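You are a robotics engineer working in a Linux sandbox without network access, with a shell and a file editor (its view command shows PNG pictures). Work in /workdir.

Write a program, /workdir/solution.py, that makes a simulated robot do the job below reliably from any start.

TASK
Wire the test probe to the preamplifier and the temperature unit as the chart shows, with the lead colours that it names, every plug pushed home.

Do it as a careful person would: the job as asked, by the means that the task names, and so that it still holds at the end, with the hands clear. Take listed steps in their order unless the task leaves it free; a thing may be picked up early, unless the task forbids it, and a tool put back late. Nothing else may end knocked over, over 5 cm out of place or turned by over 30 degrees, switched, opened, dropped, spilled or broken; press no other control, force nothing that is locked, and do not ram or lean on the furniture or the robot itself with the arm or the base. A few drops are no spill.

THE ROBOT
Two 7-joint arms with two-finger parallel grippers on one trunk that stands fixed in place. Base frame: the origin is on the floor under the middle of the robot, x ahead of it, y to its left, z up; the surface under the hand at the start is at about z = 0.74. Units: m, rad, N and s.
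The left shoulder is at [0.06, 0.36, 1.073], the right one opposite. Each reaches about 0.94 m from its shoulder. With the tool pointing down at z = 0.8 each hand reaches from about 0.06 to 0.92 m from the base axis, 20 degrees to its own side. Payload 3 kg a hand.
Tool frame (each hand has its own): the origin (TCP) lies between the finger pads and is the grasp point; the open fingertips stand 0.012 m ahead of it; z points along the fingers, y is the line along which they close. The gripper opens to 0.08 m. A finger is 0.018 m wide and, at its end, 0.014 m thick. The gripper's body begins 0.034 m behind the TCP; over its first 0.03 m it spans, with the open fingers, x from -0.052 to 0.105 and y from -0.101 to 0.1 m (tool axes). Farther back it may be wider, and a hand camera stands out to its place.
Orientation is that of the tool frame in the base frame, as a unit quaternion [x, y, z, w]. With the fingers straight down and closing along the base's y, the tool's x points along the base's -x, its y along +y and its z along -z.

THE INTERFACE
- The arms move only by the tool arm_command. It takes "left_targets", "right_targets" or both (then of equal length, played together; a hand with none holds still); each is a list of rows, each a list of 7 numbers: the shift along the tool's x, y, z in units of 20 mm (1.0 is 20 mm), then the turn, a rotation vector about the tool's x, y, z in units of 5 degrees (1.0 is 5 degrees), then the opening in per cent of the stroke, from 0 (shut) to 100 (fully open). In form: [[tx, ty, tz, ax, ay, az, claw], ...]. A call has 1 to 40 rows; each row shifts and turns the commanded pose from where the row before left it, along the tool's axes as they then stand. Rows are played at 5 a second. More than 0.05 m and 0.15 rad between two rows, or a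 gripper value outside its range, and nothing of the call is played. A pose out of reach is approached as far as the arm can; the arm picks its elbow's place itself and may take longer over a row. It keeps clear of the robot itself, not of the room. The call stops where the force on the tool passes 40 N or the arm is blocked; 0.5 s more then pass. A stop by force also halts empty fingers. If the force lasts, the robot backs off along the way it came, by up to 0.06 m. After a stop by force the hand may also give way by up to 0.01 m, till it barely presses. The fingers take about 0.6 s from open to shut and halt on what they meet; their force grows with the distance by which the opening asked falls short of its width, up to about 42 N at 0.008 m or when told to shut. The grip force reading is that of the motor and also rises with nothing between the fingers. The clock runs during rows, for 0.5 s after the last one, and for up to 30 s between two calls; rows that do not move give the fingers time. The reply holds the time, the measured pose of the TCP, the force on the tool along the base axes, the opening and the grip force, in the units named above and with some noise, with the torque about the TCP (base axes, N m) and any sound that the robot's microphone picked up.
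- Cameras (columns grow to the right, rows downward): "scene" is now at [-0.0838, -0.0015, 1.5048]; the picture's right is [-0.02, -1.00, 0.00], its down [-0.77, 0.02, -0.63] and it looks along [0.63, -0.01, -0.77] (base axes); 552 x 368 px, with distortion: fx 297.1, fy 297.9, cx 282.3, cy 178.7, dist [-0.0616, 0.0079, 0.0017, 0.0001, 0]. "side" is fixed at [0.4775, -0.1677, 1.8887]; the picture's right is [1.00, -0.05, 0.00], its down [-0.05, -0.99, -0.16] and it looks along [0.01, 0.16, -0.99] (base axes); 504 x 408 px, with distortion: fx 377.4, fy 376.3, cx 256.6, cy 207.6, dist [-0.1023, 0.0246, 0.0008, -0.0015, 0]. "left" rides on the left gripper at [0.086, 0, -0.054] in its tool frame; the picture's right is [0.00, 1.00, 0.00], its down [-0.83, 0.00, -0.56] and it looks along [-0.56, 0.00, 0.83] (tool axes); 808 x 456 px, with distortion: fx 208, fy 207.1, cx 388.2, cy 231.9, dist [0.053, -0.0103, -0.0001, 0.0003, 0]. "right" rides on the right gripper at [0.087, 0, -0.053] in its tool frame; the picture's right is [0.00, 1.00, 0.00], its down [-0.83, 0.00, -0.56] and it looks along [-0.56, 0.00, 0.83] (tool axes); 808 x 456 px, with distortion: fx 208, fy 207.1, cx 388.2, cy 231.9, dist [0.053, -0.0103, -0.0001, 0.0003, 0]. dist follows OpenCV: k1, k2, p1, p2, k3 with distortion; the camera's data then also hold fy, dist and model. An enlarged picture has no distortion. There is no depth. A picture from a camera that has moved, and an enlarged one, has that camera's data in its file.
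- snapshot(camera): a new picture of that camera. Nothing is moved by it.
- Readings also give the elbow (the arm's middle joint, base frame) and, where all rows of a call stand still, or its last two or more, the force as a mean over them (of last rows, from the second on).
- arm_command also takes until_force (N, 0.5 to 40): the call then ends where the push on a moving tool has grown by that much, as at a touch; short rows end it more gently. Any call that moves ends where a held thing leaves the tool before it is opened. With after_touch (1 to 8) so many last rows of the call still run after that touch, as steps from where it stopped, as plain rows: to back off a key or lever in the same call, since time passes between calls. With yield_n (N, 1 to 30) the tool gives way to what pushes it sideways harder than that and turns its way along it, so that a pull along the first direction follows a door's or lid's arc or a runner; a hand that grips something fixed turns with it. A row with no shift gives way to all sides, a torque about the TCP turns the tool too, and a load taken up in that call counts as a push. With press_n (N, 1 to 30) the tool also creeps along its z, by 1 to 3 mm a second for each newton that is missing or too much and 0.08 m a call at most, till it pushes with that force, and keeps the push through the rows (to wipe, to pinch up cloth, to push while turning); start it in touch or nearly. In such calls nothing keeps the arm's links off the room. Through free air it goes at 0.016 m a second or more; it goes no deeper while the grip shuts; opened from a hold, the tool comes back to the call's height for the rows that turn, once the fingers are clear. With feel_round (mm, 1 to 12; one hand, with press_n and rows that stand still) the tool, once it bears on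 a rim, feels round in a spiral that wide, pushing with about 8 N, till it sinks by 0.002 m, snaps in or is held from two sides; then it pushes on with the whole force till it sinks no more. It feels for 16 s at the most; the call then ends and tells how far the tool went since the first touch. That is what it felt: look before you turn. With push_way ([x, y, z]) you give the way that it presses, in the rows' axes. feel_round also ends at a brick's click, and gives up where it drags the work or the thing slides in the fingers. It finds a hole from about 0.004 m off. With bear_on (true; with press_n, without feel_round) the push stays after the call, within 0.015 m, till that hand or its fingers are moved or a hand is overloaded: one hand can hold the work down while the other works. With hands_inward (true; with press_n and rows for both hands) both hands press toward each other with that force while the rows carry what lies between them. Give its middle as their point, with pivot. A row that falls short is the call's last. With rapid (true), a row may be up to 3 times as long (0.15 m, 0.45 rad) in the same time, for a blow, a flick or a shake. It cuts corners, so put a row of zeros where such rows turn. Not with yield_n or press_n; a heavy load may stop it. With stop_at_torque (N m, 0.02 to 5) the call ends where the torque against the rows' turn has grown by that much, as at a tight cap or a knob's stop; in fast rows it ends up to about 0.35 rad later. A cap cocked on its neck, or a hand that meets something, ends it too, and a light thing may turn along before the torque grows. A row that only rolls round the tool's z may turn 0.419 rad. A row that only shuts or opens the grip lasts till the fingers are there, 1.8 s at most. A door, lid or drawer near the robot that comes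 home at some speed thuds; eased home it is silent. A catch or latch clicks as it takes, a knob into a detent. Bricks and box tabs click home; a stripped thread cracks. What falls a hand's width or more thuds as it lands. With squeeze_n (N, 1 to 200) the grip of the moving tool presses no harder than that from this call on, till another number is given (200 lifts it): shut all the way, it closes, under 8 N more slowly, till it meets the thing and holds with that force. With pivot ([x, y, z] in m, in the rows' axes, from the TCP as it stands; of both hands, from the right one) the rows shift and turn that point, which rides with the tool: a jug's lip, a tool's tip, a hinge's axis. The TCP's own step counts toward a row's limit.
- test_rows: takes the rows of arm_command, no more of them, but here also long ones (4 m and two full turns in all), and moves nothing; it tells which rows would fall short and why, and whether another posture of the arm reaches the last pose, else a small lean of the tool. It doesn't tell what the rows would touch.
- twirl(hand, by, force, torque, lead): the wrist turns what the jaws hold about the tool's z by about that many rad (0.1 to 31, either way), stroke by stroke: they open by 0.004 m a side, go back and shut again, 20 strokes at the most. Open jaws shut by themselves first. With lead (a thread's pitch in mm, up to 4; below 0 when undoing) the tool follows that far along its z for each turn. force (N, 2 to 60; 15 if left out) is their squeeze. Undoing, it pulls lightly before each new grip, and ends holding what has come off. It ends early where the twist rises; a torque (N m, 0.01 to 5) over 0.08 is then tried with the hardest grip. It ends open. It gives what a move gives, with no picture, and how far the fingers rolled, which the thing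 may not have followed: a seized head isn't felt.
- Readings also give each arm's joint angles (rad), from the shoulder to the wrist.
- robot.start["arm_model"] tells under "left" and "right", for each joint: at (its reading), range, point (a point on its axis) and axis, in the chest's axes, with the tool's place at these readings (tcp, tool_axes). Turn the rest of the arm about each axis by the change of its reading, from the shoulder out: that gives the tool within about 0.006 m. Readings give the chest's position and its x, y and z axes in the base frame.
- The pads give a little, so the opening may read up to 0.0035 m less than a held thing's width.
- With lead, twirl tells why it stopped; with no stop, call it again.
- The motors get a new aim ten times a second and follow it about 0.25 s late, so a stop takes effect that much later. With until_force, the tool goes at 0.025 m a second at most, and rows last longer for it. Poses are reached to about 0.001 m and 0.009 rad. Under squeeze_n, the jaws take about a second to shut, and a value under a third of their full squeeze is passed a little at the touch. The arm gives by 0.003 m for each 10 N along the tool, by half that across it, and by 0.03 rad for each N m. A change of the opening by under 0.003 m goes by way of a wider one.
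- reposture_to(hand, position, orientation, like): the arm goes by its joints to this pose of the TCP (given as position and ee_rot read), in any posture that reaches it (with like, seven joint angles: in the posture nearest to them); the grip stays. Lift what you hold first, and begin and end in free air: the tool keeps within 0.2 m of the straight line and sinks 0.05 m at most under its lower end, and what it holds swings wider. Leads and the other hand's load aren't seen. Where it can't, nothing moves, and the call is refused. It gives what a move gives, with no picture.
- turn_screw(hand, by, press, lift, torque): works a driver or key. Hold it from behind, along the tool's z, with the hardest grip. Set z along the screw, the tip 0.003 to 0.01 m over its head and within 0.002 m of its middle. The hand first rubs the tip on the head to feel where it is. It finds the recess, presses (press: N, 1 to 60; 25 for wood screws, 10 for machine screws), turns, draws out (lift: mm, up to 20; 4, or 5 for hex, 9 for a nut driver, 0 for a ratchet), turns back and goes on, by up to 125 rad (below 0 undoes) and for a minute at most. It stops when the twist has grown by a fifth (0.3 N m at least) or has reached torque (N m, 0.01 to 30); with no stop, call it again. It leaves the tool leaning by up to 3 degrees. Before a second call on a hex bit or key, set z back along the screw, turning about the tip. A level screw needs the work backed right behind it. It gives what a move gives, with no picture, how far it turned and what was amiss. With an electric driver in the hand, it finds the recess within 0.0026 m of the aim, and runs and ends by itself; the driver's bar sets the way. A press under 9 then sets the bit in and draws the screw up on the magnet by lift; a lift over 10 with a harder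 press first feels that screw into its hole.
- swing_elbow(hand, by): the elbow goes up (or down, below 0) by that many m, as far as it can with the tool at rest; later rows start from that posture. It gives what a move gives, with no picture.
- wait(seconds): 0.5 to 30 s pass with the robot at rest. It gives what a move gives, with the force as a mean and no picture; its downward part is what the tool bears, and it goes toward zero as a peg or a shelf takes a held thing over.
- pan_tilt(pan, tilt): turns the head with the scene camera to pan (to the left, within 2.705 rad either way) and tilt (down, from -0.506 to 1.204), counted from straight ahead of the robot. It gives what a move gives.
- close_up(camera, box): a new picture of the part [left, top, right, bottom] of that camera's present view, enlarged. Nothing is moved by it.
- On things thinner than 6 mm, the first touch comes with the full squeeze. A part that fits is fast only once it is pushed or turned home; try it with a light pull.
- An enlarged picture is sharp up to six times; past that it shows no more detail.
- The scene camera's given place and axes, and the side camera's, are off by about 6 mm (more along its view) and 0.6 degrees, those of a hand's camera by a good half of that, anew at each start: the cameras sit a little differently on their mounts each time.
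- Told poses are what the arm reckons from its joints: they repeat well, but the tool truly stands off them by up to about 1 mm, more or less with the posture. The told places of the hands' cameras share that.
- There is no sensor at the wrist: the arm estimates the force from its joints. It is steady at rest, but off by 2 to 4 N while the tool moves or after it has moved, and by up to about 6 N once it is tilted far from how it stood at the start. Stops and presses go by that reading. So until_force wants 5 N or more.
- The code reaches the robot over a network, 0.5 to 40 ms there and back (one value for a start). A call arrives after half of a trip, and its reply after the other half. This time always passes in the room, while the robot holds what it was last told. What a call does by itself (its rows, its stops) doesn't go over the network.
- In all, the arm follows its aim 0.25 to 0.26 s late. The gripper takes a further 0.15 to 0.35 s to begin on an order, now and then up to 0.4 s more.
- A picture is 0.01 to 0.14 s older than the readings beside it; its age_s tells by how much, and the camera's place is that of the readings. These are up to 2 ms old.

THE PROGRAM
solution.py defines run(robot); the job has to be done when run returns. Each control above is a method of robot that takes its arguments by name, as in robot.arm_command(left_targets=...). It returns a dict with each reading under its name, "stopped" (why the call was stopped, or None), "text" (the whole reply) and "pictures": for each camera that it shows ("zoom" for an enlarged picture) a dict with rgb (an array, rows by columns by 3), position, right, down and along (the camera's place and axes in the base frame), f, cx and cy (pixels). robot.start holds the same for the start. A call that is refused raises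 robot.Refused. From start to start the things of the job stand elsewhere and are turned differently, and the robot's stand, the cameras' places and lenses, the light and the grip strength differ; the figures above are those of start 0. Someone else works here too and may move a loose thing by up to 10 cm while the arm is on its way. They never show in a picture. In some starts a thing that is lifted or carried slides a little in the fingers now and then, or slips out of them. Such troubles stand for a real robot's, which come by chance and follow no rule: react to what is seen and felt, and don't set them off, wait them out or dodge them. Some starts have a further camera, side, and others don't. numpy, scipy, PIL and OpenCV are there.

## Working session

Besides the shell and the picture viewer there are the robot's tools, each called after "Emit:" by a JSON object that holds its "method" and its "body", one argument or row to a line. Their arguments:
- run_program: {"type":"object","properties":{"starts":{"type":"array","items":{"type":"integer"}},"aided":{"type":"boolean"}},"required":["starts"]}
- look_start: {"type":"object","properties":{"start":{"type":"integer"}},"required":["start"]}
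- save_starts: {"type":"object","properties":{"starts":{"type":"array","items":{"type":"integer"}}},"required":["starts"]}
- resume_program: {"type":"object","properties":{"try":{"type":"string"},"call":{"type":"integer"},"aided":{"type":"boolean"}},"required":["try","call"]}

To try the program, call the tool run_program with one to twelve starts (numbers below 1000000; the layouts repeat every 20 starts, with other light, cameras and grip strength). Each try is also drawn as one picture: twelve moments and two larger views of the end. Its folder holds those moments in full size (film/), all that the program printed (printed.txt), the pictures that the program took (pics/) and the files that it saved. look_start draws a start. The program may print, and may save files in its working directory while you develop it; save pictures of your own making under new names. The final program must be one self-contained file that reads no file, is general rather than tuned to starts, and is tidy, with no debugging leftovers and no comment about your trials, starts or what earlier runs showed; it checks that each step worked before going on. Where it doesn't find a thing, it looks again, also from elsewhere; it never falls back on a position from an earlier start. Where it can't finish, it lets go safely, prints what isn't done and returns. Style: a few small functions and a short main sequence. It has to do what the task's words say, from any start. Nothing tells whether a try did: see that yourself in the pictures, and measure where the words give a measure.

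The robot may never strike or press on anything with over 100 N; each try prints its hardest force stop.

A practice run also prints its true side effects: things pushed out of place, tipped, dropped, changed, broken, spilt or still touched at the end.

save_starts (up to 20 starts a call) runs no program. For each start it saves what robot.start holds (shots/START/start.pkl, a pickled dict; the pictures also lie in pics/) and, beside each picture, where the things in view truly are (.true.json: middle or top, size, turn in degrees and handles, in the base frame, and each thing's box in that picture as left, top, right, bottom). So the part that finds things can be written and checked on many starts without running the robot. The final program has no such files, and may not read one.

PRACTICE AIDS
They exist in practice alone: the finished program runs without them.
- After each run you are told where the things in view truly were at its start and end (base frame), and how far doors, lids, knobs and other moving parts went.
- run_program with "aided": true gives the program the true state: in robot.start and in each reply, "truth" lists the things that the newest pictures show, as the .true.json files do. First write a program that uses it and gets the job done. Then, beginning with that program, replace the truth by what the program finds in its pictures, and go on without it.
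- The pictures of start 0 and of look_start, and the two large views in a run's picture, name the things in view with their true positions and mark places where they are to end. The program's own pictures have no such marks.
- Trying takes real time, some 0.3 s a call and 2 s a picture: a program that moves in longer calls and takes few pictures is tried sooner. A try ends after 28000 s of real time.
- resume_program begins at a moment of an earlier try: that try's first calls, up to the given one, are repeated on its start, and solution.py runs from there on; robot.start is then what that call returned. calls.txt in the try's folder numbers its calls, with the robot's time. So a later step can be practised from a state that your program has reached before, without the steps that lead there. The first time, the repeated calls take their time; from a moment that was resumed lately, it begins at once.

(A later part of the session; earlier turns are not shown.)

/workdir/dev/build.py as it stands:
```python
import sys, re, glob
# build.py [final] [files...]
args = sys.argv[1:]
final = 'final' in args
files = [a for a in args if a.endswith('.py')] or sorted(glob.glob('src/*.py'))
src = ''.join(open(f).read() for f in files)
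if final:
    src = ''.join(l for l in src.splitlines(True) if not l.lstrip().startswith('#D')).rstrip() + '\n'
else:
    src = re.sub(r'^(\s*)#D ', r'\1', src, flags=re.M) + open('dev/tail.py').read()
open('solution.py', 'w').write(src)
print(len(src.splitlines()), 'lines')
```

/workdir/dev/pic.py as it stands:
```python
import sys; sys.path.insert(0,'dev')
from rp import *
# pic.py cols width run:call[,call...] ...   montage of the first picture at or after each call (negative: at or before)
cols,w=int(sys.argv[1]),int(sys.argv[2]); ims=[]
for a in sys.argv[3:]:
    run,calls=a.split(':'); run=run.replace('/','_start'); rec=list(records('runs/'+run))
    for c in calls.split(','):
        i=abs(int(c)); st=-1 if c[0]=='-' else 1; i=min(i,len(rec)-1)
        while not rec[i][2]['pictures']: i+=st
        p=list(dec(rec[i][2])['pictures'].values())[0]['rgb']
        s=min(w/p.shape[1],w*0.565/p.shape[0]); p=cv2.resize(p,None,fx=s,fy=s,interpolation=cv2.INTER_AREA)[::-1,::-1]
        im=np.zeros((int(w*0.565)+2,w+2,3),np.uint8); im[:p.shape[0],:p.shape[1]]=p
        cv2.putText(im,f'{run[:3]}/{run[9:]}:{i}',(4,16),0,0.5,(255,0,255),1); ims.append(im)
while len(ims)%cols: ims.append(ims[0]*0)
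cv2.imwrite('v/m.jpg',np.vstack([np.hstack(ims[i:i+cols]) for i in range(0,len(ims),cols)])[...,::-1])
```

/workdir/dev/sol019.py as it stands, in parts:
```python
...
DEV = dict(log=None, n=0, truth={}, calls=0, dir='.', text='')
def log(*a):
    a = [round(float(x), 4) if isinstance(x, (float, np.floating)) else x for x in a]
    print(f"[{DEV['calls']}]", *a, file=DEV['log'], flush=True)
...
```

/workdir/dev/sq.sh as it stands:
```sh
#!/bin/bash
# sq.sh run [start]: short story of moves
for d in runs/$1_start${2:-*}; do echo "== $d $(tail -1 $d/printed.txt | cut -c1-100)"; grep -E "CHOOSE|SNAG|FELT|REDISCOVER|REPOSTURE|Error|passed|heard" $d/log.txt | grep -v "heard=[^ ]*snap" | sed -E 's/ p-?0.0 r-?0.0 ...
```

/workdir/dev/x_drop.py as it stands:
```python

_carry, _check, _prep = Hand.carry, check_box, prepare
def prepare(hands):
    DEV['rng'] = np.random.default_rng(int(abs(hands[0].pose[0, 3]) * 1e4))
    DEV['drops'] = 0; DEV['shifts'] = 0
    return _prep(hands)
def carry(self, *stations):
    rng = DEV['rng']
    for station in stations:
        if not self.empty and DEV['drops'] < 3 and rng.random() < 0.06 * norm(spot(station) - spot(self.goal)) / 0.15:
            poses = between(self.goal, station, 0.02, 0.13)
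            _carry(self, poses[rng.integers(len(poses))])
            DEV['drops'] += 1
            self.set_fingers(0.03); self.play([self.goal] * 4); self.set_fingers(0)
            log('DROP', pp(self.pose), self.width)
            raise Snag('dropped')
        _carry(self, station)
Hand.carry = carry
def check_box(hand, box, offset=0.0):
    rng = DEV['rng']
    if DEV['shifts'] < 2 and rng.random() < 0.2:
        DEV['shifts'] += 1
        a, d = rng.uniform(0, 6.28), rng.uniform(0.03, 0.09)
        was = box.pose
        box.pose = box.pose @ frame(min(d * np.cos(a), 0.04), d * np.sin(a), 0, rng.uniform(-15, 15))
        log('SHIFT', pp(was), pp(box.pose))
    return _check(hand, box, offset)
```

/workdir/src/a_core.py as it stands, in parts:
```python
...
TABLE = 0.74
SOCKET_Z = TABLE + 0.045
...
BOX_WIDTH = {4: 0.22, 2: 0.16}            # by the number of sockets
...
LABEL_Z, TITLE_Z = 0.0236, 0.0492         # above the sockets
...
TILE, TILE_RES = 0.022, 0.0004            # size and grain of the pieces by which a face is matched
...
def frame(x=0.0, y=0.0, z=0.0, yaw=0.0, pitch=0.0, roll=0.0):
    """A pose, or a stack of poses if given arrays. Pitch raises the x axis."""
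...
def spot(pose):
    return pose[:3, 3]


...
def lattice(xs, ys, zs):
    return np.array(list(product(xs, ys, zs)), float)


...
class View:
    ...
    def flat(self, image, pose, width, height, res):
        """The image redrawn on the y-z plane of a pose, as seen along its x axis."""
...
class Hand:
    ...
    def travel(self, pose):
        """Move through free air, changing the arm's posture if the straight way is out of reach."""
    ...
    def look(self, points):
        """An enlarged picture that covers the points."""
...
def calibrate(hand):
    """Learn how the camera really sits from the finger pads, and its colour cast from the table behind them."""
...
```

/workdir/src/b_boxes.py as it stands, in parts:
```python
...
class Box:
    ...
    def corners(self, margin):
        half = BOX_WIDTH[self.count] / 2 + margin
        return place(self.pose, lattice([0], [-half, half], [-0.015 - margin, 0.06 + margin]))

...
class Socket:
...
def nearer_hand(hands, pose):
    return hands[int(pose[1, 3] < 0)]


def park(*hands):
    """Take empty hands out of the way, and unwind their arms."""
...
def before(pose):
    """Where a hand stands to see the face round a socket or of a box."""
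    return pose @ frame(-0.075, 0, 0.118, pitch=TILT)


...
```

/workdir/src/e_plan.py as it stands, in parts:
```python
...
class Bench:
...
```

```bash
cd /workdir && source dev/sh.fn; W=170 sh 032_start1 90 106;  W=170 sh 032_start1 603 660 | grep -v PLACE; python3 dev/pic.py 2 700 032_start1:-602,618,620,-660
```

```text
[90] CHOOSE -0.0702 right LONG red (0.4778 0.0343 0.7480 y71.6 p-0.0 r0.0) skew -30 clutter 0.0 (0.6267 -0.1839 0.7852 y-13.7 p-0.0 r0.0)
[92] t=137.4 r (0.4746 0.0222 1.0599 y41.6 p28.2 r-0.1) F=[0.1 1.3 2.5] w=0.0499 q=[-0.7, -0.7, 1.4, 2.3, 1.2, 0.8, -0.8] 
[93] t=139.1 r (0.4746 0.0218 0.8719 y41.5 p28.1 r-0.1) F=[-0.6 2.7 2.2] w=0.0499 q=[-1.1, -0.8, 2.0, 2.3, 1.7, 0.5, -1.1] 
[94] CLUTTER 0.0
[95] t=143.4 r (0.4750 0.0221 0.8008 y42.9 p28.1 r-0.1) F=[0.5 2.2 0.8] w=0.0499 q=[-1.2, -1.0, 2.1, 2.2, 2.0, 0.6, -1.3] 
[96] MEASURE (0.4775 0.0324 0.7500 y67.4 p-12.0 r-0.1) 0.4354 clutter 0.0 T[4.9 0.4 0. ] y5 tilt82
[97] t=144.9 r (0.4744 0.0224 0.7805 y39.6 p17.3 r-6.6) F=[-3.6 0.2 1.3] w=0.036 q=[-1.2, -1.0, 2.1, 2.2, 1.6, 0.5, -0.8] 
[98] t=145.6 r (0.4735 0.0234 0.7799 y40.0 p17.7 r-6.3) F=[-3.1 -0.4 1.4] w=0.036 q=[-1.2, -1.0, 2.1, 2.2, 1.6, 0.5, -0.9] 
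[99] t=147.2 r (0.4739 0.0235 0.7632 y40.0 p17.7 r-6.3) F=[-2.3 0.5 2.6] w=0.036 q=[-1.3, -1.1, 2.2, 2.1, 1.6, 0.5, -0.9] 
[100] t=148.4 r (0.4735 0.0240 0.7595 y40.0 p17.7 r-6.3) F=[-2.6 1. 1.6] w=0.036 q=[-1.3, -1.1, 2.2, 2.1, 1.6, 0.5, -0.9] 
[101] t=150.0 r (0.4735 0.0240 0.7596 y40.0 p17.7 r-6.3) F=[-2.6 1.1 1.5] w=0.0144 q=[-1.3, -1.1, 2.2, 2.1, 1.6, 0.5, -0.9] 
[102] t=155.0 r (0.4738 0.0237 0.8720 y40.0 p17.7 r-6.3) F=[0.2 2.3 1.3] w=0.0144 q=[-1.1, -0.9, 1.9, 2.2, 1.3, 0.6, -0.7] 
[103] t=166.9 r (0.4741 0.0233 1.1526 y12.1 p25.6 r-2.7) F=[-1.4 2.1 2.1] w=0.0 q=[-0.8, -1.0, 1.2, 2.1, 0.9, 1.1, -0.0] stopped in row 8 (right hand): the held thing lef
[104] t=168.4 r (0.4739 0.0232 1.1527 y12.1 p25.6 r-2.7) F=[-0.9 1.6 2.4] w=0.0259 q=[-0.8, -1.0, 1.2, 2.1, 0.9, 1.1, -0.0] 
[105] t=169.5 r (0.4627 0.0222 1.1756 y12.1 p25.6 r-2.7) F=[0.4 2.9 1.7] w=0.0259 q=[-0.7, -1.0, 1.2, 2.1, 0.8, 1.1, -0.0] 
[105] SNAG the right arm did not arrive (stopped in row 8 (right hand): the held thing left the tool; the commanded pose is now the measured one)

[603] t=983.3 r (0.4199 -0.4296 1.1002 y-0.1 p-0.3 r-0.5) F=[0. 2.2 2.3] w=0.08 q=[-1.1, -0.8, 0.8, 2.5, 0.6, 1.3, -0.7] 
[603] SURVEY g(0.5771 -0.2092 0.7480 y7.0 ) g(0.5148 -0.3073 0.7480 y-81.7 ) 31
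[611] CHOOSE 2.3027 right plug green (0.5148 -0.3073 0.7480 y-81.7 p-0.0 r0.0) skew 30 clutter 0.0 (0.6329 0.2103 0.7848 y1.7 p-0.0 r0.0)
[613] t=988.6 r (0.5143 -0.3011 1.0599 y-52.3 p23.2 r-0.4) F=[-0.9 1.4 1.2] w=0.0499 q=[-1.2, -1.2, 1.2, 2.5, 0.9, 1.1, 0.4] 
[614] t=990.2 r (0.5134 -0.3020 0.8718 y-51.8 p23.2 r-0.4) F=[-0.2 -0.6 0.7] w=0.0499 q=[-1.3, -1.2, 1.7, 2.5, 1.3, 0.8, 0.4] 
[615] CLUTTER 0.0
[616] t=993.9 r (0.5137 -0.3017 0.7999 y-51.9 p23.2 r-0.4) F=[-1. 0.3 1.1] w=0.0499 q=[-1.4, -1.2, 2.0, 2.5, 1.5, 0.7, 0.3] 
[617] MEASURE (0.5155 -0.3052 0.7493 y-79.0 p-5.3 r-0.1) 0.4264 clutter 0.0 T[ 1.2 1.4 -1.2] y177 tilt90
[617] FLAT (0.5164 -0.3065 0.7480 y-81.3 p-0.0 r0.0) 0.3892 T[-0.4 0.6 0. ] y179 tilt90
[618] t=995.7 r (0.5158 -0.2994 0.7752 y-51.6 p22.8 r0.0) F=[-1.6 2. 0.3] w=0.036 q=[-1.4, -1.3, 2.0, 2.4, 1.6, 0.7, 0.3] 
[619] t=996.5 r (0.5156 -0.2996 0.7764 y-51.1 p22.8 r0.0) F=[-1.1 0.8 0.7] w=0.036 q=[-1.4, -1.3, 2.0, 2.4, 1.6, 0.7, 0.3] 
[620] t=998.0 r (0.5155 -0.3000 0.7579 y-51.0 p22.9 r0.0) F=[-2.1 0.5 1.8] w=0.036 q=[-1.5, -1.3, 2.1, 2.4, 1.6, 0.7, 0.3] 
[621] t=999.1 r (0.5153 -0.2998 0.7556 y-51.1 p22.8 r0.0) F=[-2. 0.8 2.3] w=0.036 q=[-1.5, -1.3, 2.1, 2.4, 1.6, 0.7, 0.3] 
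[622] t=1000.6 r (0.5153 -0.2998 0.7556 y-51.1 p22.8 r0.0) F=[-2. 0.8 2.2] w=0.0147 q=[-1.5, -1.3, 2.1, 2.4, 1.6, 0.7, 0.3] 
[623] t=1005.7 r (0.5156 -0.3000 0.8720 y-51.1 p22.8 r0.0) F=[-1.9 2.7 -0.2] w=0.0147 q=[-1.3, -1.2, 1.8, 2.5, 1.3, 0.8, 0.3] 
[624] t=1015.8 r (0.5149 -0.3004 1.1103 y-20.6 p23.0 r-0.1) F=[-0.9 1. 1. ] w=0.0147 q=[-1.1, -1.1, 1.1, 2.5, 0.9, 1.1, -0.2] 
[625] t=1017.3 r (0.5149 -0.3004 1.1104 y-20.6 p23.0 r-0.1) F=[-1.1 1.1 1.5] w=0.0298 q=[-1.1, -1.1, 1.1, 2.5, 0.9, 1.1, -0.2] heard=thud
[626] t=1018.6 r (0.5149 -0.3004 1.1104 y-20.6 p23.0 r-0.1) F=[-1.1 1.1 1.2] w=0.0298 q=[-1.1, -1.1, 1.1, 2.5, 0.9, 1.1, -0.2] heard=thud, thud
[627] t=1020.1 r (0.5149 -0.3004 1.1103 y-20.6 p23.0 r-0.1) F=[-1.1 1.1 1.2] w=0.0 q=[-1.1, -1.1, 1.1, 2.5, 0.9, 1.1, -0.2] 
[627] DROP (0.5149 -0.3004 1.1103 y-20.6 p23.0 r-0.1) 0.0
[628] t=1021.8 r (0.5149 -0.3004 1.1104 y-20.6 p23.0 r-0.1) F=[-1.2 1.2 1.4] w=0.0259 q=[-1.1, -1.1, 1.1, 2.5, 0.9, 1.1, -0.2] 
[629] t=1022.9 r (0.5056 -0.2978 1.1340 y-20.6 p23.0 r-0.1) F=[-0.1 2.2 2.4] w=0.0259 q=[-1.1, -1.1, 1.0, 2.5, 0.9, 1.1, -0.2] 
[629] SNAG dropped
[631] t=1024.6 r (0.4207 -0.4298 1.0999 y0.3 p0.1 r0.5) F=[0.3 2.7 2. ] w=0.08 q=[-1.1, -0.8, 0.8, 2.5, 0.6, 1.3, -0.7] 
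[633] t=1026.3 l (0.4782 0.2372 1.0006 y0.5 p-8.0 r0.1) F=[-0.6 -0.3 0.5] w=0.08 q=[-0.1, -0.2, 0.3, 2.4, 0.1, 1.0, 0.2] 
[636] t=1028.1 l (0.4187 0.4306 1.1002 y0.3 p0.3 r-0.2) F=[ 0.3 -2.3 0.4] w=0.08 q=[-0.2, -0.6, 0.0, 2.6, 0.0, 1.2, -0.2] 
[638] t=1030.8 r (0.4781 -0.1834 1.0002 y0.3 p-8.3 r0.4) F=[0.3 0. 2. ] w=0.08 q=[-1.1, -0.8, 1.4, 2.3, 0.8, 1.3, -0.2] 
[641] t=1032.9 r (0.4205 -0.4311 1.0996 y0.2 p-0.2 r0.1) F=[0. 0.5 1.8] w=0.08 q=[-1.1, -0.8, 0.8, 2.5, 0.6, 1.3, -0.7] 
[641] SURVEY 0
[641] SNAG no lead can be taken
[643] t=1035.5 l (0.4479 0.1668 1.0007 y0.4 p-7.8 r0.3) F=[0.2 0. 1.5] w=0.08 q=[0.0, -0.2, 0.4, 2.4, 0.2, 1.0, 0.3] 
[646] t=1037.7 l (0.4187 0.4310 1.1000 y0.1 p0.3 r-0.3) F=[-0.5 -1.3 0. ] w=0.08 q=[-0.2, -0.6, 0.0, 2.6, 0.0, 1.2, -0.2] 
[648] t=1040.0 r (0.4472 -0.1139 1.0004 y0.1 p-8.1 r0.1) F=[0.6 1.4 2.7] w=0.08 q=[-1.0, -0.9, 1.4, 2.3, 0.9, 1.4, -0.1] 
[651] t=1043.1 r (0.4210 -0.4300 1.1000 y0.1 p-0.1 r0.2) F=[0.1 1.5 2.9] w=0.08 q=[-1.1, -0.8, 0.8, 2.5, 0.6, 1.3, -0.7] 
[651] SURVEY 0
[651] SNAG no lead can be taken
[653] t=1045.1 l (0.4973 0.2976 1.0003 y0.5 p-7.9 r-0.1) F=[-0.3 -0.8 0.5] w=0.08 q=[-0.1, -0.2, 0.2, 2.4, 0.1, 1.0, 0.1] 
[656] t=1047.5 l (0.4200 0.4303 1.1002 y0.0 p0.2 r-0.2) F=[-0.8 -0.8 0.8] w=0.08 q=[-0.2, -0.6, 0.0, 2.6, 0.0, 1.2, -0.2] 
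[658] t=1050.0 r (0.4983 -0.2435 1.0004 y0.0 p-7.9 r0.1) F=[0.7 1.1 3. ] w=0.08 q=[-1.2, -0.7, 1.4, 2.3, 0.7, 1.3, -0.3] 
```

View /workdir/v/m.jpg

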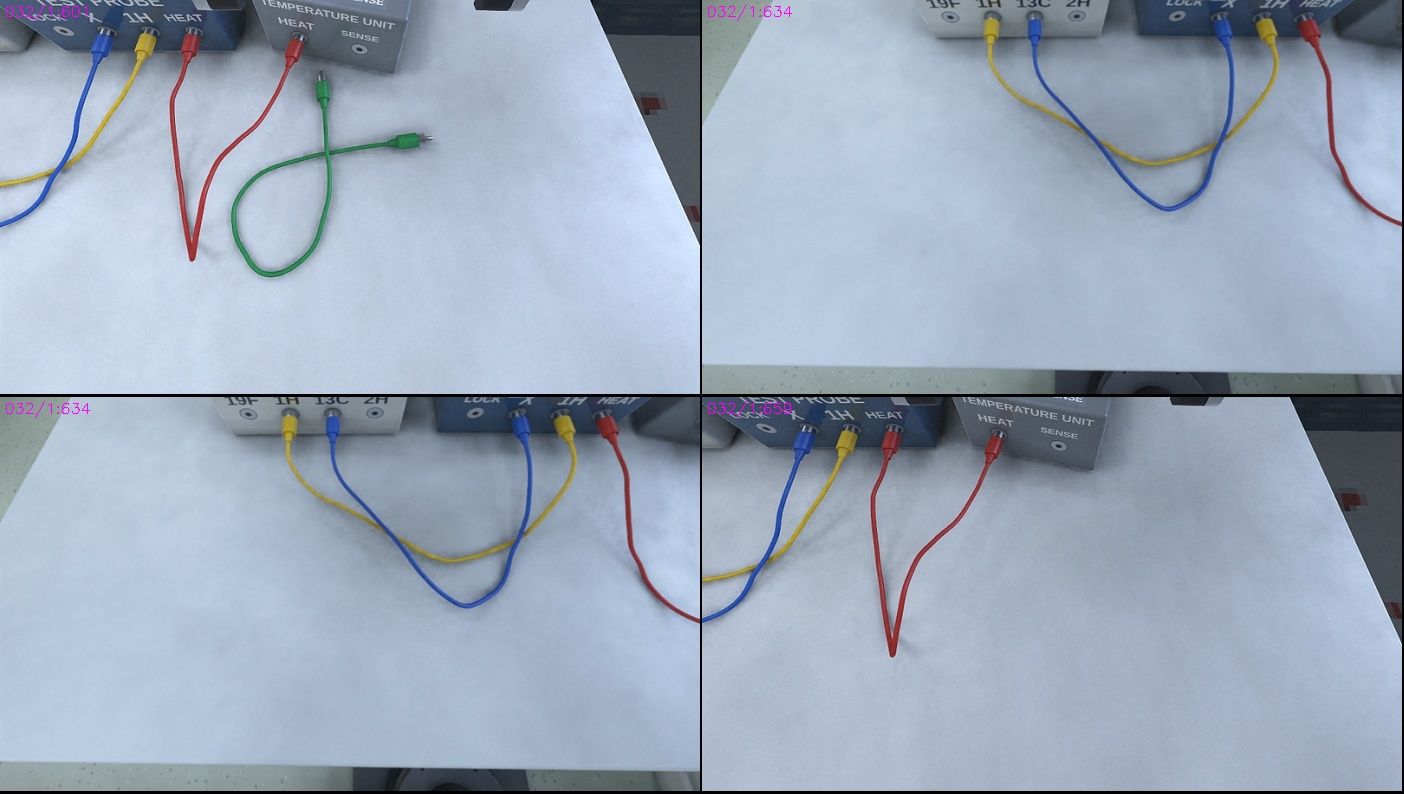

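```bash
cd /workdir && grep -l "held thing left" runs/*/log.txt | while read f; do echo $f; grep -h "held thing left" $f | grep -v SNAG | sed -E 's/ err=\[[^]]*\]//; s/ q=\[[^]]*\]//' | cut -c1-150; done; ls runs | wc -l; grep -h "CHOOSE" runs/0[23]*/log.txt | wc -l; grep -h "MEASURE" runs/03[12]*/log.txt runs/029*/log.txt | grep -v "tilt90" | cut -c1-150
```

```text
runs/032_start1/log.txt
[103]    t=166.9 r (0.4741 0.0233 1.1526 y12.1 p25.6 r-2.7) F=[-1.4  2.1  2.1] w=0.0 stopped in row 8 (right hand): the held thing left the tool; the 
110
719
[123] MEASURE (0.5183 -0.0930 0.7487 y13.3 p-3.7 r-0.0) 0.4876 clutter 0.0 T[ 0.7 -0.1 -0.7] y-0 tilt88
[381] MEASURE (0.4644 0.1384 0.7509 y47.9 p4.8 r0.0) 0.4648 clutter 0.0 T[ 0.7 -0.  -0.9] y-180 tilt99
[438] MEASURE (0.5238 0.0255 0.7490 y-68.4 p-1.2 r-0.0) 0.3937 clutter 0.0 T[ 1.5 -0.4  0. ] y179 tilt92
[96] MEASURE (0.4387 0.0201 0.7501 y-38.3 p-12.1 r0.0) 0.4506 clutter 0.0 T[ 2.5 -0.9 -0.6] y-1 tilt82
[325] MEASURE (0.4623 0.2415 0.7492 y77.4 p-1.1 r0.0) 0.4425 clutter 0.0 T[ 0.6 -0.5 -0.2] y1 tilt93
[433] MEASURE (0.5166 -0.2278 0.7472 y-14.9 p-1.8 r-0.0) 0.4886 clutter 0.0 T[0.2 0.9 0.8] y-0 tilt89
[120] MEASURE (0.4896 -0.0214 0.7491 y-1.9 p-6.7 r0.1) 0.4555 clutter 0.0 T[-0.5  0.4 -0.2] y-0 tilt84
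[377] MEASURE (0.4067 0.0686 0.7522 y30.9 p-5.9 r0.0) 0.4771 clutter 0.0278 T[-0.9 -0.1 -0.3] y0 tilt86
[157] MEASURE (0.6090 0.0654 0.7495 y7.5 p-8.8 r-0.0) 0.4751 clutter 0.0 T[ 2.1  0.3 -0.2] y6 tilt83
[343] MEASURE (0.5926 -0.1691 0.7486 y-28.7 p-9.1 r-0.0) 0.4217 clutter 0.0278 T[ 0.7 -0.6  0.5] y-0 tilt83
[399] MEASURE (0.5200 0.1321 0.7496 y-51.5 p-11.9 r-0.4) 0.4161 clutter 0.0278 T[0.6 0.7 0.6] y1 tilt80
[641] MEASURE (0.6214 0.3294 0.7485 y-19.4 p-7.3 r-0.0) 0.4612 clutter 0.0 T[ 0.6 -0.2  0.6] y1 tilt84
[212] MEASURE (0.5160 0.1481 0.7500 y-8.6 p4.4 r-0.0) 0.4071 clutter 0.0 T[-1.1  0.7  0.1] y-178 tilt97
[422] MEASURE (0.4794 0.1838 0.7546 y-4.8 p-23.7 r0.4) 0.4021 clutter 0.037 T[ 0.8  0.3 -0.3] y-112 tilt67
[623] MEASURE (0.4922 -0.0465 0.7487 y-21.9 p-5.8 r0.1) 0.4478 clutter 0.0 T[-0.3  0.4 -0.8] y-3 tilt89
[731] MEASURE (0.4338 -0.0272 0.7481 y112.5 p-4.6 r0.0) 0.4843 clutter 0.0 T[-0.1  1.9  0.9] y1 tilt86
[882] MEASURE (0.4437 0.4295 0.7484 y92.8 p-0.3 r0.0) 0.4809 clutter 0.0 T[-0.5 -0.3  0.6] y-180 tilt92
[396] MEASURE (0.4018 0.0352 0.7497 y41.5 p-8.8 r0.0) 0.484 clutter 0.0 T[ 1.5 -0.3 -0.4] y1 tilt84
[455] MEASURE (0.4576 0.1364 0.7503 y-1.5 p-13.4 r0.1) 0.4618 clutter 0.0 T[ 1.4 -1.3  0.1] y-4 tilt78
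[102] MEASURE (0.5312 0.2142 0.7489 y-13.6 p-4.3 r0.0) 0.4632 clutter 0.0 T[ 0.9 -0.  -0.8] y-0 tilt88
[273] MEASURE (0.5057 0.1549 0.7497 y15.8 p-8.2 r-0.1) 0.4071 clutter 0.0093 T[ 0.4  0.  -0.6] y-180 tilt85
[677] MEASURE (0.4551 0.1478 0.7492 y-0.8 p-4.8 r-0.0) 0.4617 clutter 0.0 T[ 1.   0.2 -1.1] y1 tilt87
[556] MEASURE (0.5549 -0.1429 0.7481 y129.4 p-6.1 r0.1) 0.4927 clutter 0.0 T[-0.2 -0.   0.9] y-0 tilt86
[698] MEASURE (0.5243 -0.1112 0.7491 y-48.3 p-6.6 r0.1) 0.4161 clutter 0.0 T[1. 0. 0.] y-1 tilt85
[410] MEASURE (0.4314 0.0095 0.7492 y27.4 p-8.2 r0.0) 0.469 clutter 0.0 T[ 0.3 -0.7 -0.2] y3 tilt83
[532] MEASURE (0.4715 0.0229 0.7493 y25.9 p-9.6 r-0.1) 0.4225 clutter 0.0 T[ 0.5 -0.1 -0.2] y0 tilt83
[96] MEASURE (0.4775 0.0324 0.7500 y67.4 p-12.0 r-0.1) 0.4354 clutter 0.0 T[4.9 0.4 0. ] y5 tilt82
[235] MEASURE (0.4296 0.0430 0.7503 y-27.4 p-10.9 r-0.0) 0.4308 clutter 0.0 T[ 2.4 -1.1 -0.9] y-1 tilt83
[411] MEASURE (0.4252 0.0235 0.7500 y-62.4 p-10.8 r0.2) 0.3866 clutter 0.0031 T[ 2.7 -0.4 -0.5] y175 tilt83
[355] MEASURE (0.6530 -0.2067 0.7497 y67.2 p5.3 r-0.0) 0.4743 clutter 0.0031 T[0.3 1.2 0.2] y-178 tilt97
[393] MEASURE (0.5427 -0.0788 0.7504 y-6.8 p4.2 r0.0) 0.4819 clutter 0.0 T[ 0.2  0.8 -0.4] y-179 tilt98
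[320] MEASURE (0.5616 0.2728 0.7486 y-22.8 p-5.2 r-0.0) 0.4203 clutter 0.0 T[-0.6 -0.   0.4] y180 tilt86
[370] MEASURE (0.5885 0.0597 0.7488 y-21.4 p-1.0 r-0.0) 0.4362 clutter 0.0 T[ 0.3  0.4 -0.8] y179 tilt91
[429] MEASURE (0.5599 0.0835 0.7488 y-5.4 p-2.9 r-0.0) 0.4297 clutter 0.0 T[ 0.1  0.6 -0.8] y178 tilt88
[93] MEASURE (0.6087 -0.0522 0.7491 y8.7 p-5.6 r0.0) 0.4789 clutter 0.0 T[ 0.5  0.1 -1. ] y0 tilt87
[466] MEASURE (0.5319 -0.1544 0.7493 y10.1 p-8.0 r0.1) 0.4507 clutter 0.0 T[ 0.2  0.4 -0.3] y-2 tilt83
[396] MEASURE (0.4575 -0.1687 0.7487 y-16.8 p-5.8 r-0.0) 0.4496 clutter 0.0 T[ 0.5 -0.1  0.4] y1 tilt85
[452] MEASURE (0.3786 -0.1890 0.7478 y119.5 p-2.9 r0.1) 0.432 clutter 0.0031 T[-0.2 -0.4  0.2] y1 tilt88
[1211] MEASURE (0.4214 -0.1274 0.7492 y14.5 p-8.5 r-0.1) 0.4397 clutter 0.0 T[ 0.7  0.2 -0.1] y-178 tilt84
[440] MEASURE (0.4974 0.1286 0.7495 y14.3 p-9.5 r-0.0) 0.4226 clutter 0.0 T[ 1.7 -0.  -0.2] y-2 tilt83
[492] MEASURE (0.5115 0.3504 0.7496 y-82.1 p-9.4 r0.0) 0.3896 clutter 0.0 T[ 2.5  0.2 -0.2] y0 tilt83
```

```bash
cd /workdir && cat dev/x_restart.py dev/x_reseat.py | head -70; cat dev/rp.py; sed -n 365,372p runs/031_start1/calls.txt | cut -c1-150; sed -n 464,470p runs/031_start1/calls.txt | cut -c1-150; grep -E "^\[(2[0-9]|3[0-9]|4[0-9])\] align" runs/031_start1/log.txt
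```

```text
_choose = choose
def choose(bench, plugs, pieces):
    half = [c for c in HUES if len(bench.open_sockets(c)) == 1]
    if half and half[0] not in DEV.setdefault('done', []):
        DEV['done'].append(half[0]); return _choose(bench, [], [])
    return _choose(bench, plugs, pieces)

_push = push_home
def push_home(hand, grasp, socket, home):
    if (spot(home) - spot(hand.pose)) @ socket.pose[:3, 0] > 0.012:
        while (spot(home) - spot(hand.pose)) @ socket.pose[:3, 0] > 0.0055:
            hand.play([backed(hand.goal, socket, -0.001)] * 2)
        log('FAKE', (spot(home) - spot(hand.pose)) @ socket.pose[:3, 0], hand.heard)
        hand.play([backed(hand.goal, socket, 0.002)])
        return True
    return _push(hand, grasp, socket, home)
import sys, pickle, os, glob, json, cv2, numpy as np
sys.path.insert(0, '/workdir')
def records(path):
    f = open(path + '/rec.pkl', 'rb')
    while True:
        try: yield pickle.load(f)
        except EOFError: return
def dec(r):
    return dict(r, pictures={c: dict(p, rgb=cv2.imdecode(p['rgb'], 1)) for c, p in r['pictures'].items()})
class End(BaseException): pass
class Replay:
    replay = True
    class Refused(Exception): pass
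    def __init__(s, path, S, until=10**9):
        s.rec = list(records(path)); s.start = dec(s.rec[0][2]); s.i = 0; s.S = S; s.until = until
    def __getattr__(s, name):
        def call(**kw):
            s.i += 1
            if s.i >= min(len(s.rec), s.until + 1) or s.rec[s.i][0] != name: raise End(f'at {s.i}: {name} vs {s.rec[s.i][0] if s.i < len(s.rec) else None}')
            s.S.DEV['calls'] = s.i
            r = dec(s.rec[s.i][2])
            if 'truth' in r: s.S.DEV['truth'] = r['truth']
            s.S.DEV['reply'] = r; s.S.DEV['text'] = r.get('text', '')
            return r
        return call
def replay(path, until=10**9, out=None):
    import solution as S
    os.makedirs('/workdir/v/rp', exist_ok=True)
    S.DEV.update(log=out or sys.stdout, dir='/workdir/v/rp')
    try: S.run(Replay(path, S, until))
    except End as e: print('END', e, file=S.DEV['log'])
if __name__ == '__main__':
    for f in glob.glob('/workdir/v/rp/*'): os.remove(f)
    replay(sys.argv[1], int(sys.argv[2]) if len(sys.argv) > 2 else 10**9)
365 660.5 s arm_command
366 660.5 s close_up
367 660.6 s test_rows
368 663.6 s arm_command
369 667.2 s test_rows
370 667.7 s test_rows
371 667.7 s test_rows
372 672.2 s arm_command
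464 843.6 s arm_command
465 843.8 s test_rows
466 846.4 s arm_command
467 846.4 s test_rows
468 849.2 s arm_command
469 849.3 s close_up
470 849.3 s test_rows
[31] align 4 4 4 rms 0.0166 (0.6310 0.2862 0.7838 y1.7 p-0.0 r0.0)
[36] align 4 4 4 rms 0.0047 (0.6340 0.0160 0.7853 y0.5 p-0.0 r0.0)
[41] align 2 2 2 rms 0.0369 (0.6189 -0.2179 0.7843 y-13.5 p-0.0 r0.0)
```

```bash
cd /workdir && cat > dev/x_state.py <<'EOF'

import json as _json
STATE = [((0.6310, 0.2862, 1.7), 4), ((0.6340, 0.0160, 0.5), 4), ((0.6189, -0.2179, -13.5), 2)]
def prepare(hands):
    for hand in hands:
        calibrate(hand)
        park(hand)
    boxes = []
    for (x, y, yaw), n in STATE:
        box = Box(frame(x, y, SOCKET_Z, yaw), n)
        hand = nearer_hand(hands, box.pose)
        hand.travel(before(box.pose))
        view = hand.look(box.corners(0.02))
        park(hand)
        box.face = view.flat(view.grey, box.pose @ frame(z=LABEL_Z), BOX_WIDTH[box.count], 0.076, TILE_RES)
        boxes.append(box)
    colours = [None, 'yellow', 'blue', 'green', 'green', 'blue', 'yellow', 'red', 'red', None]
    places = [(box, y) for box in boxes for y in box.offsets]
    sockets = [Socket(b, y, c) for (b, y), c in zip(places, colours) if c]
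    seen = {}
    for hand in hands:
        hand.travel(frame(0.45, 0.15 * hand.outward, 1.05)); hand.look(lattice([0.3, 0.7], [-0.4, 0.4], [TABLE])); park(hand)
        for t in DEV['truth']:
            if t['name'].endswith('plug'): seen[tuple(np.round(t['centre'], 2))] = t
    for s in sockets:
        s.wired = s.snapped = any(norm(np.array(t['centre']) - spot(s.pose)) < 0.022 for t in seen.values())
    log('STATE', [(s.colour, s.wired) for s in sockets])
    return Bench(hands, boxes, sockets)
EOF
python3 dev/build.py src/*.py dev/x_state.py
```

```text
1405 lines
```

Emit:
{"method": "resume_program", "body": {
  "try": "runs/031_start1",
  "call": 469,
  "aided": true
}}

```text
start 1: the program ran to its end; ended at 849 s after 0 calls; force stops 0; side effects: none; picture: runs/033_start1/film.png
truly, at the start (base frame, m): blue lead middle [0.326, 0.208, 0.744]; blue plug middle [0.454, 0.278, 0.748], turned -88.0 degrees; blue plug middle [0.458, 0.148, 0.748], turned -88.0 degrees; red lead middle [0.371, 0.117, 0.743]; red plug middle [0.501, 0.183, 0.748], turned -90.0 degrees; red plug middle [0.501, 0.05, 0.748], turned -90.0 degrees; yellow lead middle [0.412, -0.161, 0.744]; yellow plug middle [0.476, -0.029, 0.748], turned -54.0 degrees; yellow plug middle [0.554, -0.136, 0.748], turned -54.0 degrees; green lead middle [0.409, -0.252, 0.743]; green plug middle [0.537, -0.183, 0.748], turned -88.0 degrees; green plug middle [0.54, -0.315, 0.748], turned -89.0 degrees; temperature unit middle [0.692, -0.233, 0.793], turned -104.0 degrees; test probe middle [0.705, 0.015, 0.88], turned -90.0 degrees; preamplifier middle [0.707, 0.286, 0.793], turned -89.0 degrees; wiring chart middle [0.896, 0.305, 0.903], turned -90.0 degrees
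truly, at the end (base frame, m): blue lead middle [0.499, 0.141, 0.762]; blue plug middle [0.62, 0.04, 0.785], turned 94.0 degrees; blue plug middle [0.617, 0.259, 0.784], turned -88.0 degrees; red lead middle [0.497, -0.101, 0.779]; red plug middle [0.62, -0.06, 0.785], turned 90.0 degrees; red plug middle [0.613, -0.178, 0.785], turned -103.0 degrees; yellow lead middle [0.513, 0.151, 0.769]; yellow plug middle [0.615, 0.309, 0.784], turned -89.0 degrees; yellow plug middle [0.62, -0.01, 0.785], turned -91.0 degrees; green lead middle [0.572, -0.046, 0.746]; green plug middle [0.591, -0.179, 0.748], turned 22.0 degrees; green plug middle [0.554, -0.15, 0.748], turned -30.0 degrees; preamplifier middle [0.707, 0.286, 0.793], turned -89.0 degrees; test probe middle [0.705, 0.015, 0.88], turned -90.0 degrees
Traceback (most recent call last):
  File "solution.py", line 1392, in run
    try: _run(robot)
         ~~~~^^^^^^^
  File "solution.py", line 1315, in run
    hands = [Hand(robot, "left"), Hand(robot, "right")]
             ~~~~^^^^^^^^^^^^^^^
  File "solution.py", line 155, in __init__
    self.mount = inv(self.pose) @ camera_pose(robot.start["pictures"][side])
                                              ~~~~~~~~~~~~~~~~~~~~~~~^^^^^^
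KeyError: 'left'
```

```bash
cd /workdir && cat >> dev/x_state.py <<'EOF'
_run0 = run
def run(robot):
    a = robot.snapshot(camera='left'); b = robot.snapshot(camera='right')
    robot.start = dict(b, pictures={**a['pictures'], **b['pictures']})
    _run0(robot)
EOF
python3 dev/build.py src/*.py dev/x_state.py
```

```text
1410 lines
```

Emit:
{"method": "resume_program", "body": {
  "try": "runs/031_start1",
  "call": 469,
  "aided": true
}}

```text
start 1: the program ran to its end; ended at 849 s after 2 calls; force stops 0; side effects: none; picture: runs/034_start1/film.png
truly, at the start (base frame, m): blue lead middle [0.326, 0.208, 0.744]; blue plug middle [0.454, 0.278, 0.748], turned -88.0 degrees; blue plug middle [0.458, 0.148, 0.748], turned -88.0 degrees; red lead middle [0.371, 0.117, 0.743]; red plug middle [0.501, 0.183, 0.748], turned -90.0 degrees; red plug middle [0.501, 0.05, 0.748], turned -90.0 degrees; yellow lead middle [0.412, -0.161, 0.744]; yellow plug middle [0.476, -0.029, 0.748], turned -54.0 degrees; yellow plug middle [0.554, -0.136, 0.748], turned -54.0 degrees; green lead middle [0.409, -0.252, 0.743]; green plug middle [0.537, -0.183, 0.748], turned -88.0 degrees; green plug middle [0.54, -0.315, 0.748], turned -89.0 degrees; temperature unit middle [0.692, -0.233, 0.793], turned -104.0 degrees; test probe middle [0.705, 0.015, 0.88], turned -90.0 degrees; preamplifier middle [0.707, 0.286, 0.793], turned -89.0 degrees; wiring chart middle [0.896, 0.305, 0.903], turned -90.0 degrees
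truly, at the end (base frame, m): blue lead middle [0.499, 0.141, 0.762]; blue plug middle [0.62, 0.04, 0.785], turned 94.0 degrees; blue plug middle [0.617, 0.259, 0.784], turned -88.0 degrees; red lead middle [0.497, -0.101, 0.779]; red plug middle [0.62, -0.06, 0.785], turned 90.0 degrees; red plug middle [0.613, -0.178, 0.785], turned -103.0 degrees; yellow lead middle [0.513, 0.151, 0.769]; yellow plug middle [0.615, 0.309, 0.784], turned -89.0 degrees; yellow plug middle [0.62, -0.01, 0.785], turned -91.0 degrees; green lead middle [0.572, -0.046, 0.746]; green plug middle [0.591, -0.179, 0.748], turned 22.0 degrees; green plug middle [0.554, -0.15, 0.748], turned -30.0 degrees; preamplifier middle [0.707, 0.286, 0.793], turned -89.0 degrees; test probe middle [0.705, 0.015, 0.88], turned -90.0 degrees
Traceback (most recent call last):
  File "solution.py", line 1397, in run
    try: _run(robot)
         ~~~~^^^^^^^
  File "solution.py", line 1355, in run
    _run0(robot)
    ~~~~~^^^^^^^
  File "solution.py", line 1315, in run
    hands = [Hand(robot, "left"), Hand(robot, "right")]
             ~~~~^^^^^^^^^^^^^^^
  File "solution.py", line 153, in __init__
    self.note(robot.start)
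    ~~~~~~~~~^^^^^^^^^^^^^
  File "solution.py", line 162, in note
    self.pose = frame(*reply[self.side + "_position"])
                       ~~~~~^^^^^^^^^^^^^^^^^^^^^^^^^
KeyError: 'left_position'
```

```bash
cd /workdir && sed -i "s/robot.start = dict(b, pictures/robot.start = dict(robot.wait(seconds=0.5), pictures/" dev/x_state.py && python3 dev/build.py src/*.py dev/x_state.py
```

```text
1410 lines
```

Emit:
{"method": "resume_program", "body": {
  "try": "runs/031_start1",
  "call": 469,
  "aided": true
}}

```text
start 1: the program ran to its end; ended at 1234 s after 214 calls; force stops 0; side effects: none; picture: runs/035_start1/film.png
truly, at the start (base frame, m): blue lead middle [0.326, 0.208, 0.744]; blue plug middle [0.454, 0.278, 0.748], turned -88.0 degrees; blue plug middle [0.458, 0.148, 0.748], turned -88.0 degrees; red lead middle [0.371, 0.117, 0.743]; red plug middle [0.501, 0.183, 0.748], turned -90.0 degrees; red plug middle [0.501, 0.05, 0.748], turned -90.0 degrees; yellow lead middle [0.412, -0.161, 0.744]; yellow plug middle [0.476, -0.029, 0.748], turned -54.0 degrees; yellow plug middle [0.554, -0.136, 0.748], turned -54.0 degrees; green lead middle [0.409, -0.252, 0.743]; green plug middle [0.537, -0.183, 0.748], turned -88.0 degrees; green plug middle [0.54, -0.315, 0.748], turned -89.0 degrees; temperature unit middle [0.692, -0.233, 0.793], turned -104.0 degrees; test probe middle [0.705, 0.015, 0.88], turned -90.0 degrees; preamplifier middle [0.707, 0.286, 0.793], turned -89.0 degrees; wiring chart middle [0.896, 0.305, 0.903], turned -90.0 degrees
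truly, at the end (base frame, m): blue lead middle [0.5, 0.141, 0.757]; blue plug middle [0.62, 0.041, 0.785], turned 94.0 degrees; blue plug middle [0.617, 0.259, 0.784], turned -88.0 degrees; red lead middle [0.497, -0.101, 0.775]; red plug middle [0.62, -0.06, 0.785], turned 90.0 degrees; red plug middle [0.613, -0.178, 0.785], turned -103.0 degrees; yellow lead middle [0.514, 0.151, 0.762]; yellow plug middle [0.615, 0.309, 0.784], turned -88.0 degrees; yellow plug middle [0.62, -0.009, 0.785], turned -91.0 degrees; green lead middle [0.491, 0.154, 0.76]; green plug middle [0.617, 0.209, 0.784], turned -90.0 degrees; green plug middle [0.62, 0.091, 0.784], turned -90.0 degrees; preamplifier middle [0.707, 0.286, 0.793], turned -89.0 degrees
wired 4 moves 0 snags
```

```bash
cd /workdir && dev/sq.sh 035 1; source dev/sh.fn; n=$(grep -m1 RAKE runs/035_start1/log.txt | sed -E 's/^\[([0-9]+)\].*/\1/'); W=130 sh 035_start1 $n $((n+8)); python3 dev/pic.py 2 700 035_start1:-$n,$((n+14))
```

```text
== runs/035_start1 wired 4 moves 0 snags
[49] CHOOSE -11.789 right RAKE green (0.520 -0.020 y0.0) room 0.025 clutter 0.018
[70] CHOOSE 7.186 left cable0.120 green (0.434 0.022 y40.0) None
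[107] CHOOSE 2.255 left plug green (0.430 0.326 y48.8) skew 15 (0.633 0.211)
[148] REPOSTURE (0.420 0.430 1.100 y0.2 p-0.1 r-0.1) [-0.2, -0.6, 0.0, 2.6, 0.0, 1.2, -0.2]
[161] CHOOSE -7.846 left plug green (0.457 -0.009 y-55.6) skew 15 (0.633 0.091)
[49] CHOOSE -11.789 right RAKE green (0.5209 -0.0209 0.7422 y0.0 p-0.0 r0.0) room 0.0256 clutter 0.0185
[50] t=915.6 r (0.5334 -0.0208 1.0598 y0.4 p27.7 r-0.1) F=[-1.1 1.2 1.8] w=0.0 q=[-0.9, -0.6, 1.5, 2.2, 0.6, 0.6, 0.3] 
[51] t=917.1 r (0.5328 -0.0203 0.8720 y0.2 p28.2 r0.2) F=[-0.9 3.2 1.3] w=0.0 q=[-1.4, -0.7, 2.2, 2.3, 0.8, 0.2, 0.2] 
[52] t=921.5 r (0.5346 -0.0214 0.7754 y-0.1 p27.9 r-0.4) F=[-1.1 1.4 1.4] w=0.0 q=[-1.7, -0.8, 2.6, 2.2, 1.0, -0.0, 0.1] 
[53] t=923.0 r (0.5334 -0.0218 0.7593 y-0.1 p27.9 r-0.4) F=[-0.7 2.4 2.4] w=0.0 q=[-1.8, -0.8, 2.6, 2.2, 1.0, -0.1, 0.1] 
[54] t=924.3 r (0.5347 -0.0209 0.7560 y-0.1 p27.9 r-0.4) F=[-0.1 2.7 2.3] w=0.0 q=[-1.8, -0.8, 2.6, 2.1, 1.0, -0.1, 0.1] 
[55] t=928.8 r (0.4344 -0.0213 0.7562 y-0.2 p28.0 r-0.3) F=[0.8 0.6 0.3] w=0.0 q=[-1.6, -0.7, 2.7, 2.4, 1.1, -0.2, 0.1] 
[56] t=929.9 r (0.4340 -0.0212 0.8717 y0.1 p27.8 r-0.3) F=[0.2 2.3 2.6] w=0.0 q=[-1.0, -0.6, 2.0, 2.5, 0.9, 0.2, 0.3] 
```

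View /workdir/v/m.jpg

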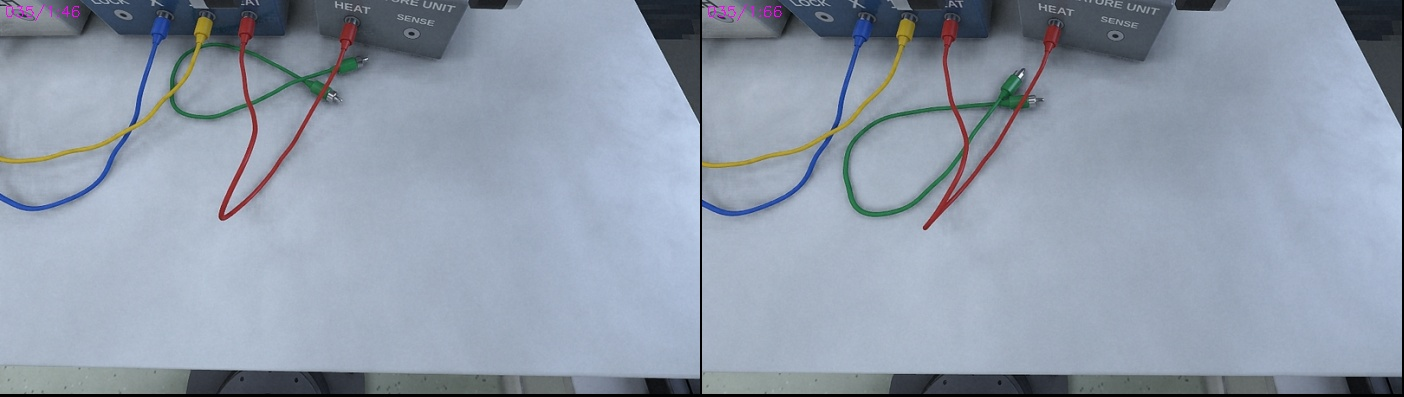

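```bash
cd /workdir && cp -r src dev/src_v9 && sed -i "s/int(abs(hands\[0\].pose\[0, 3\]) \* 1e4)/int(hands[0].robot.start['pictures']['left']['rgb'].sum())/" dev/x_drop.py && python3 dev/build.py src/*.py dev/x_drop.py && grep -n default_rng solution.py
```

```text
1404 lines
91:    random = np.random.default_rng(0)
1326:    DEV['rng'] = np.random.default_rng(int(hands[0].robot.start['pictures']['left']['rgb'].sum()))
```

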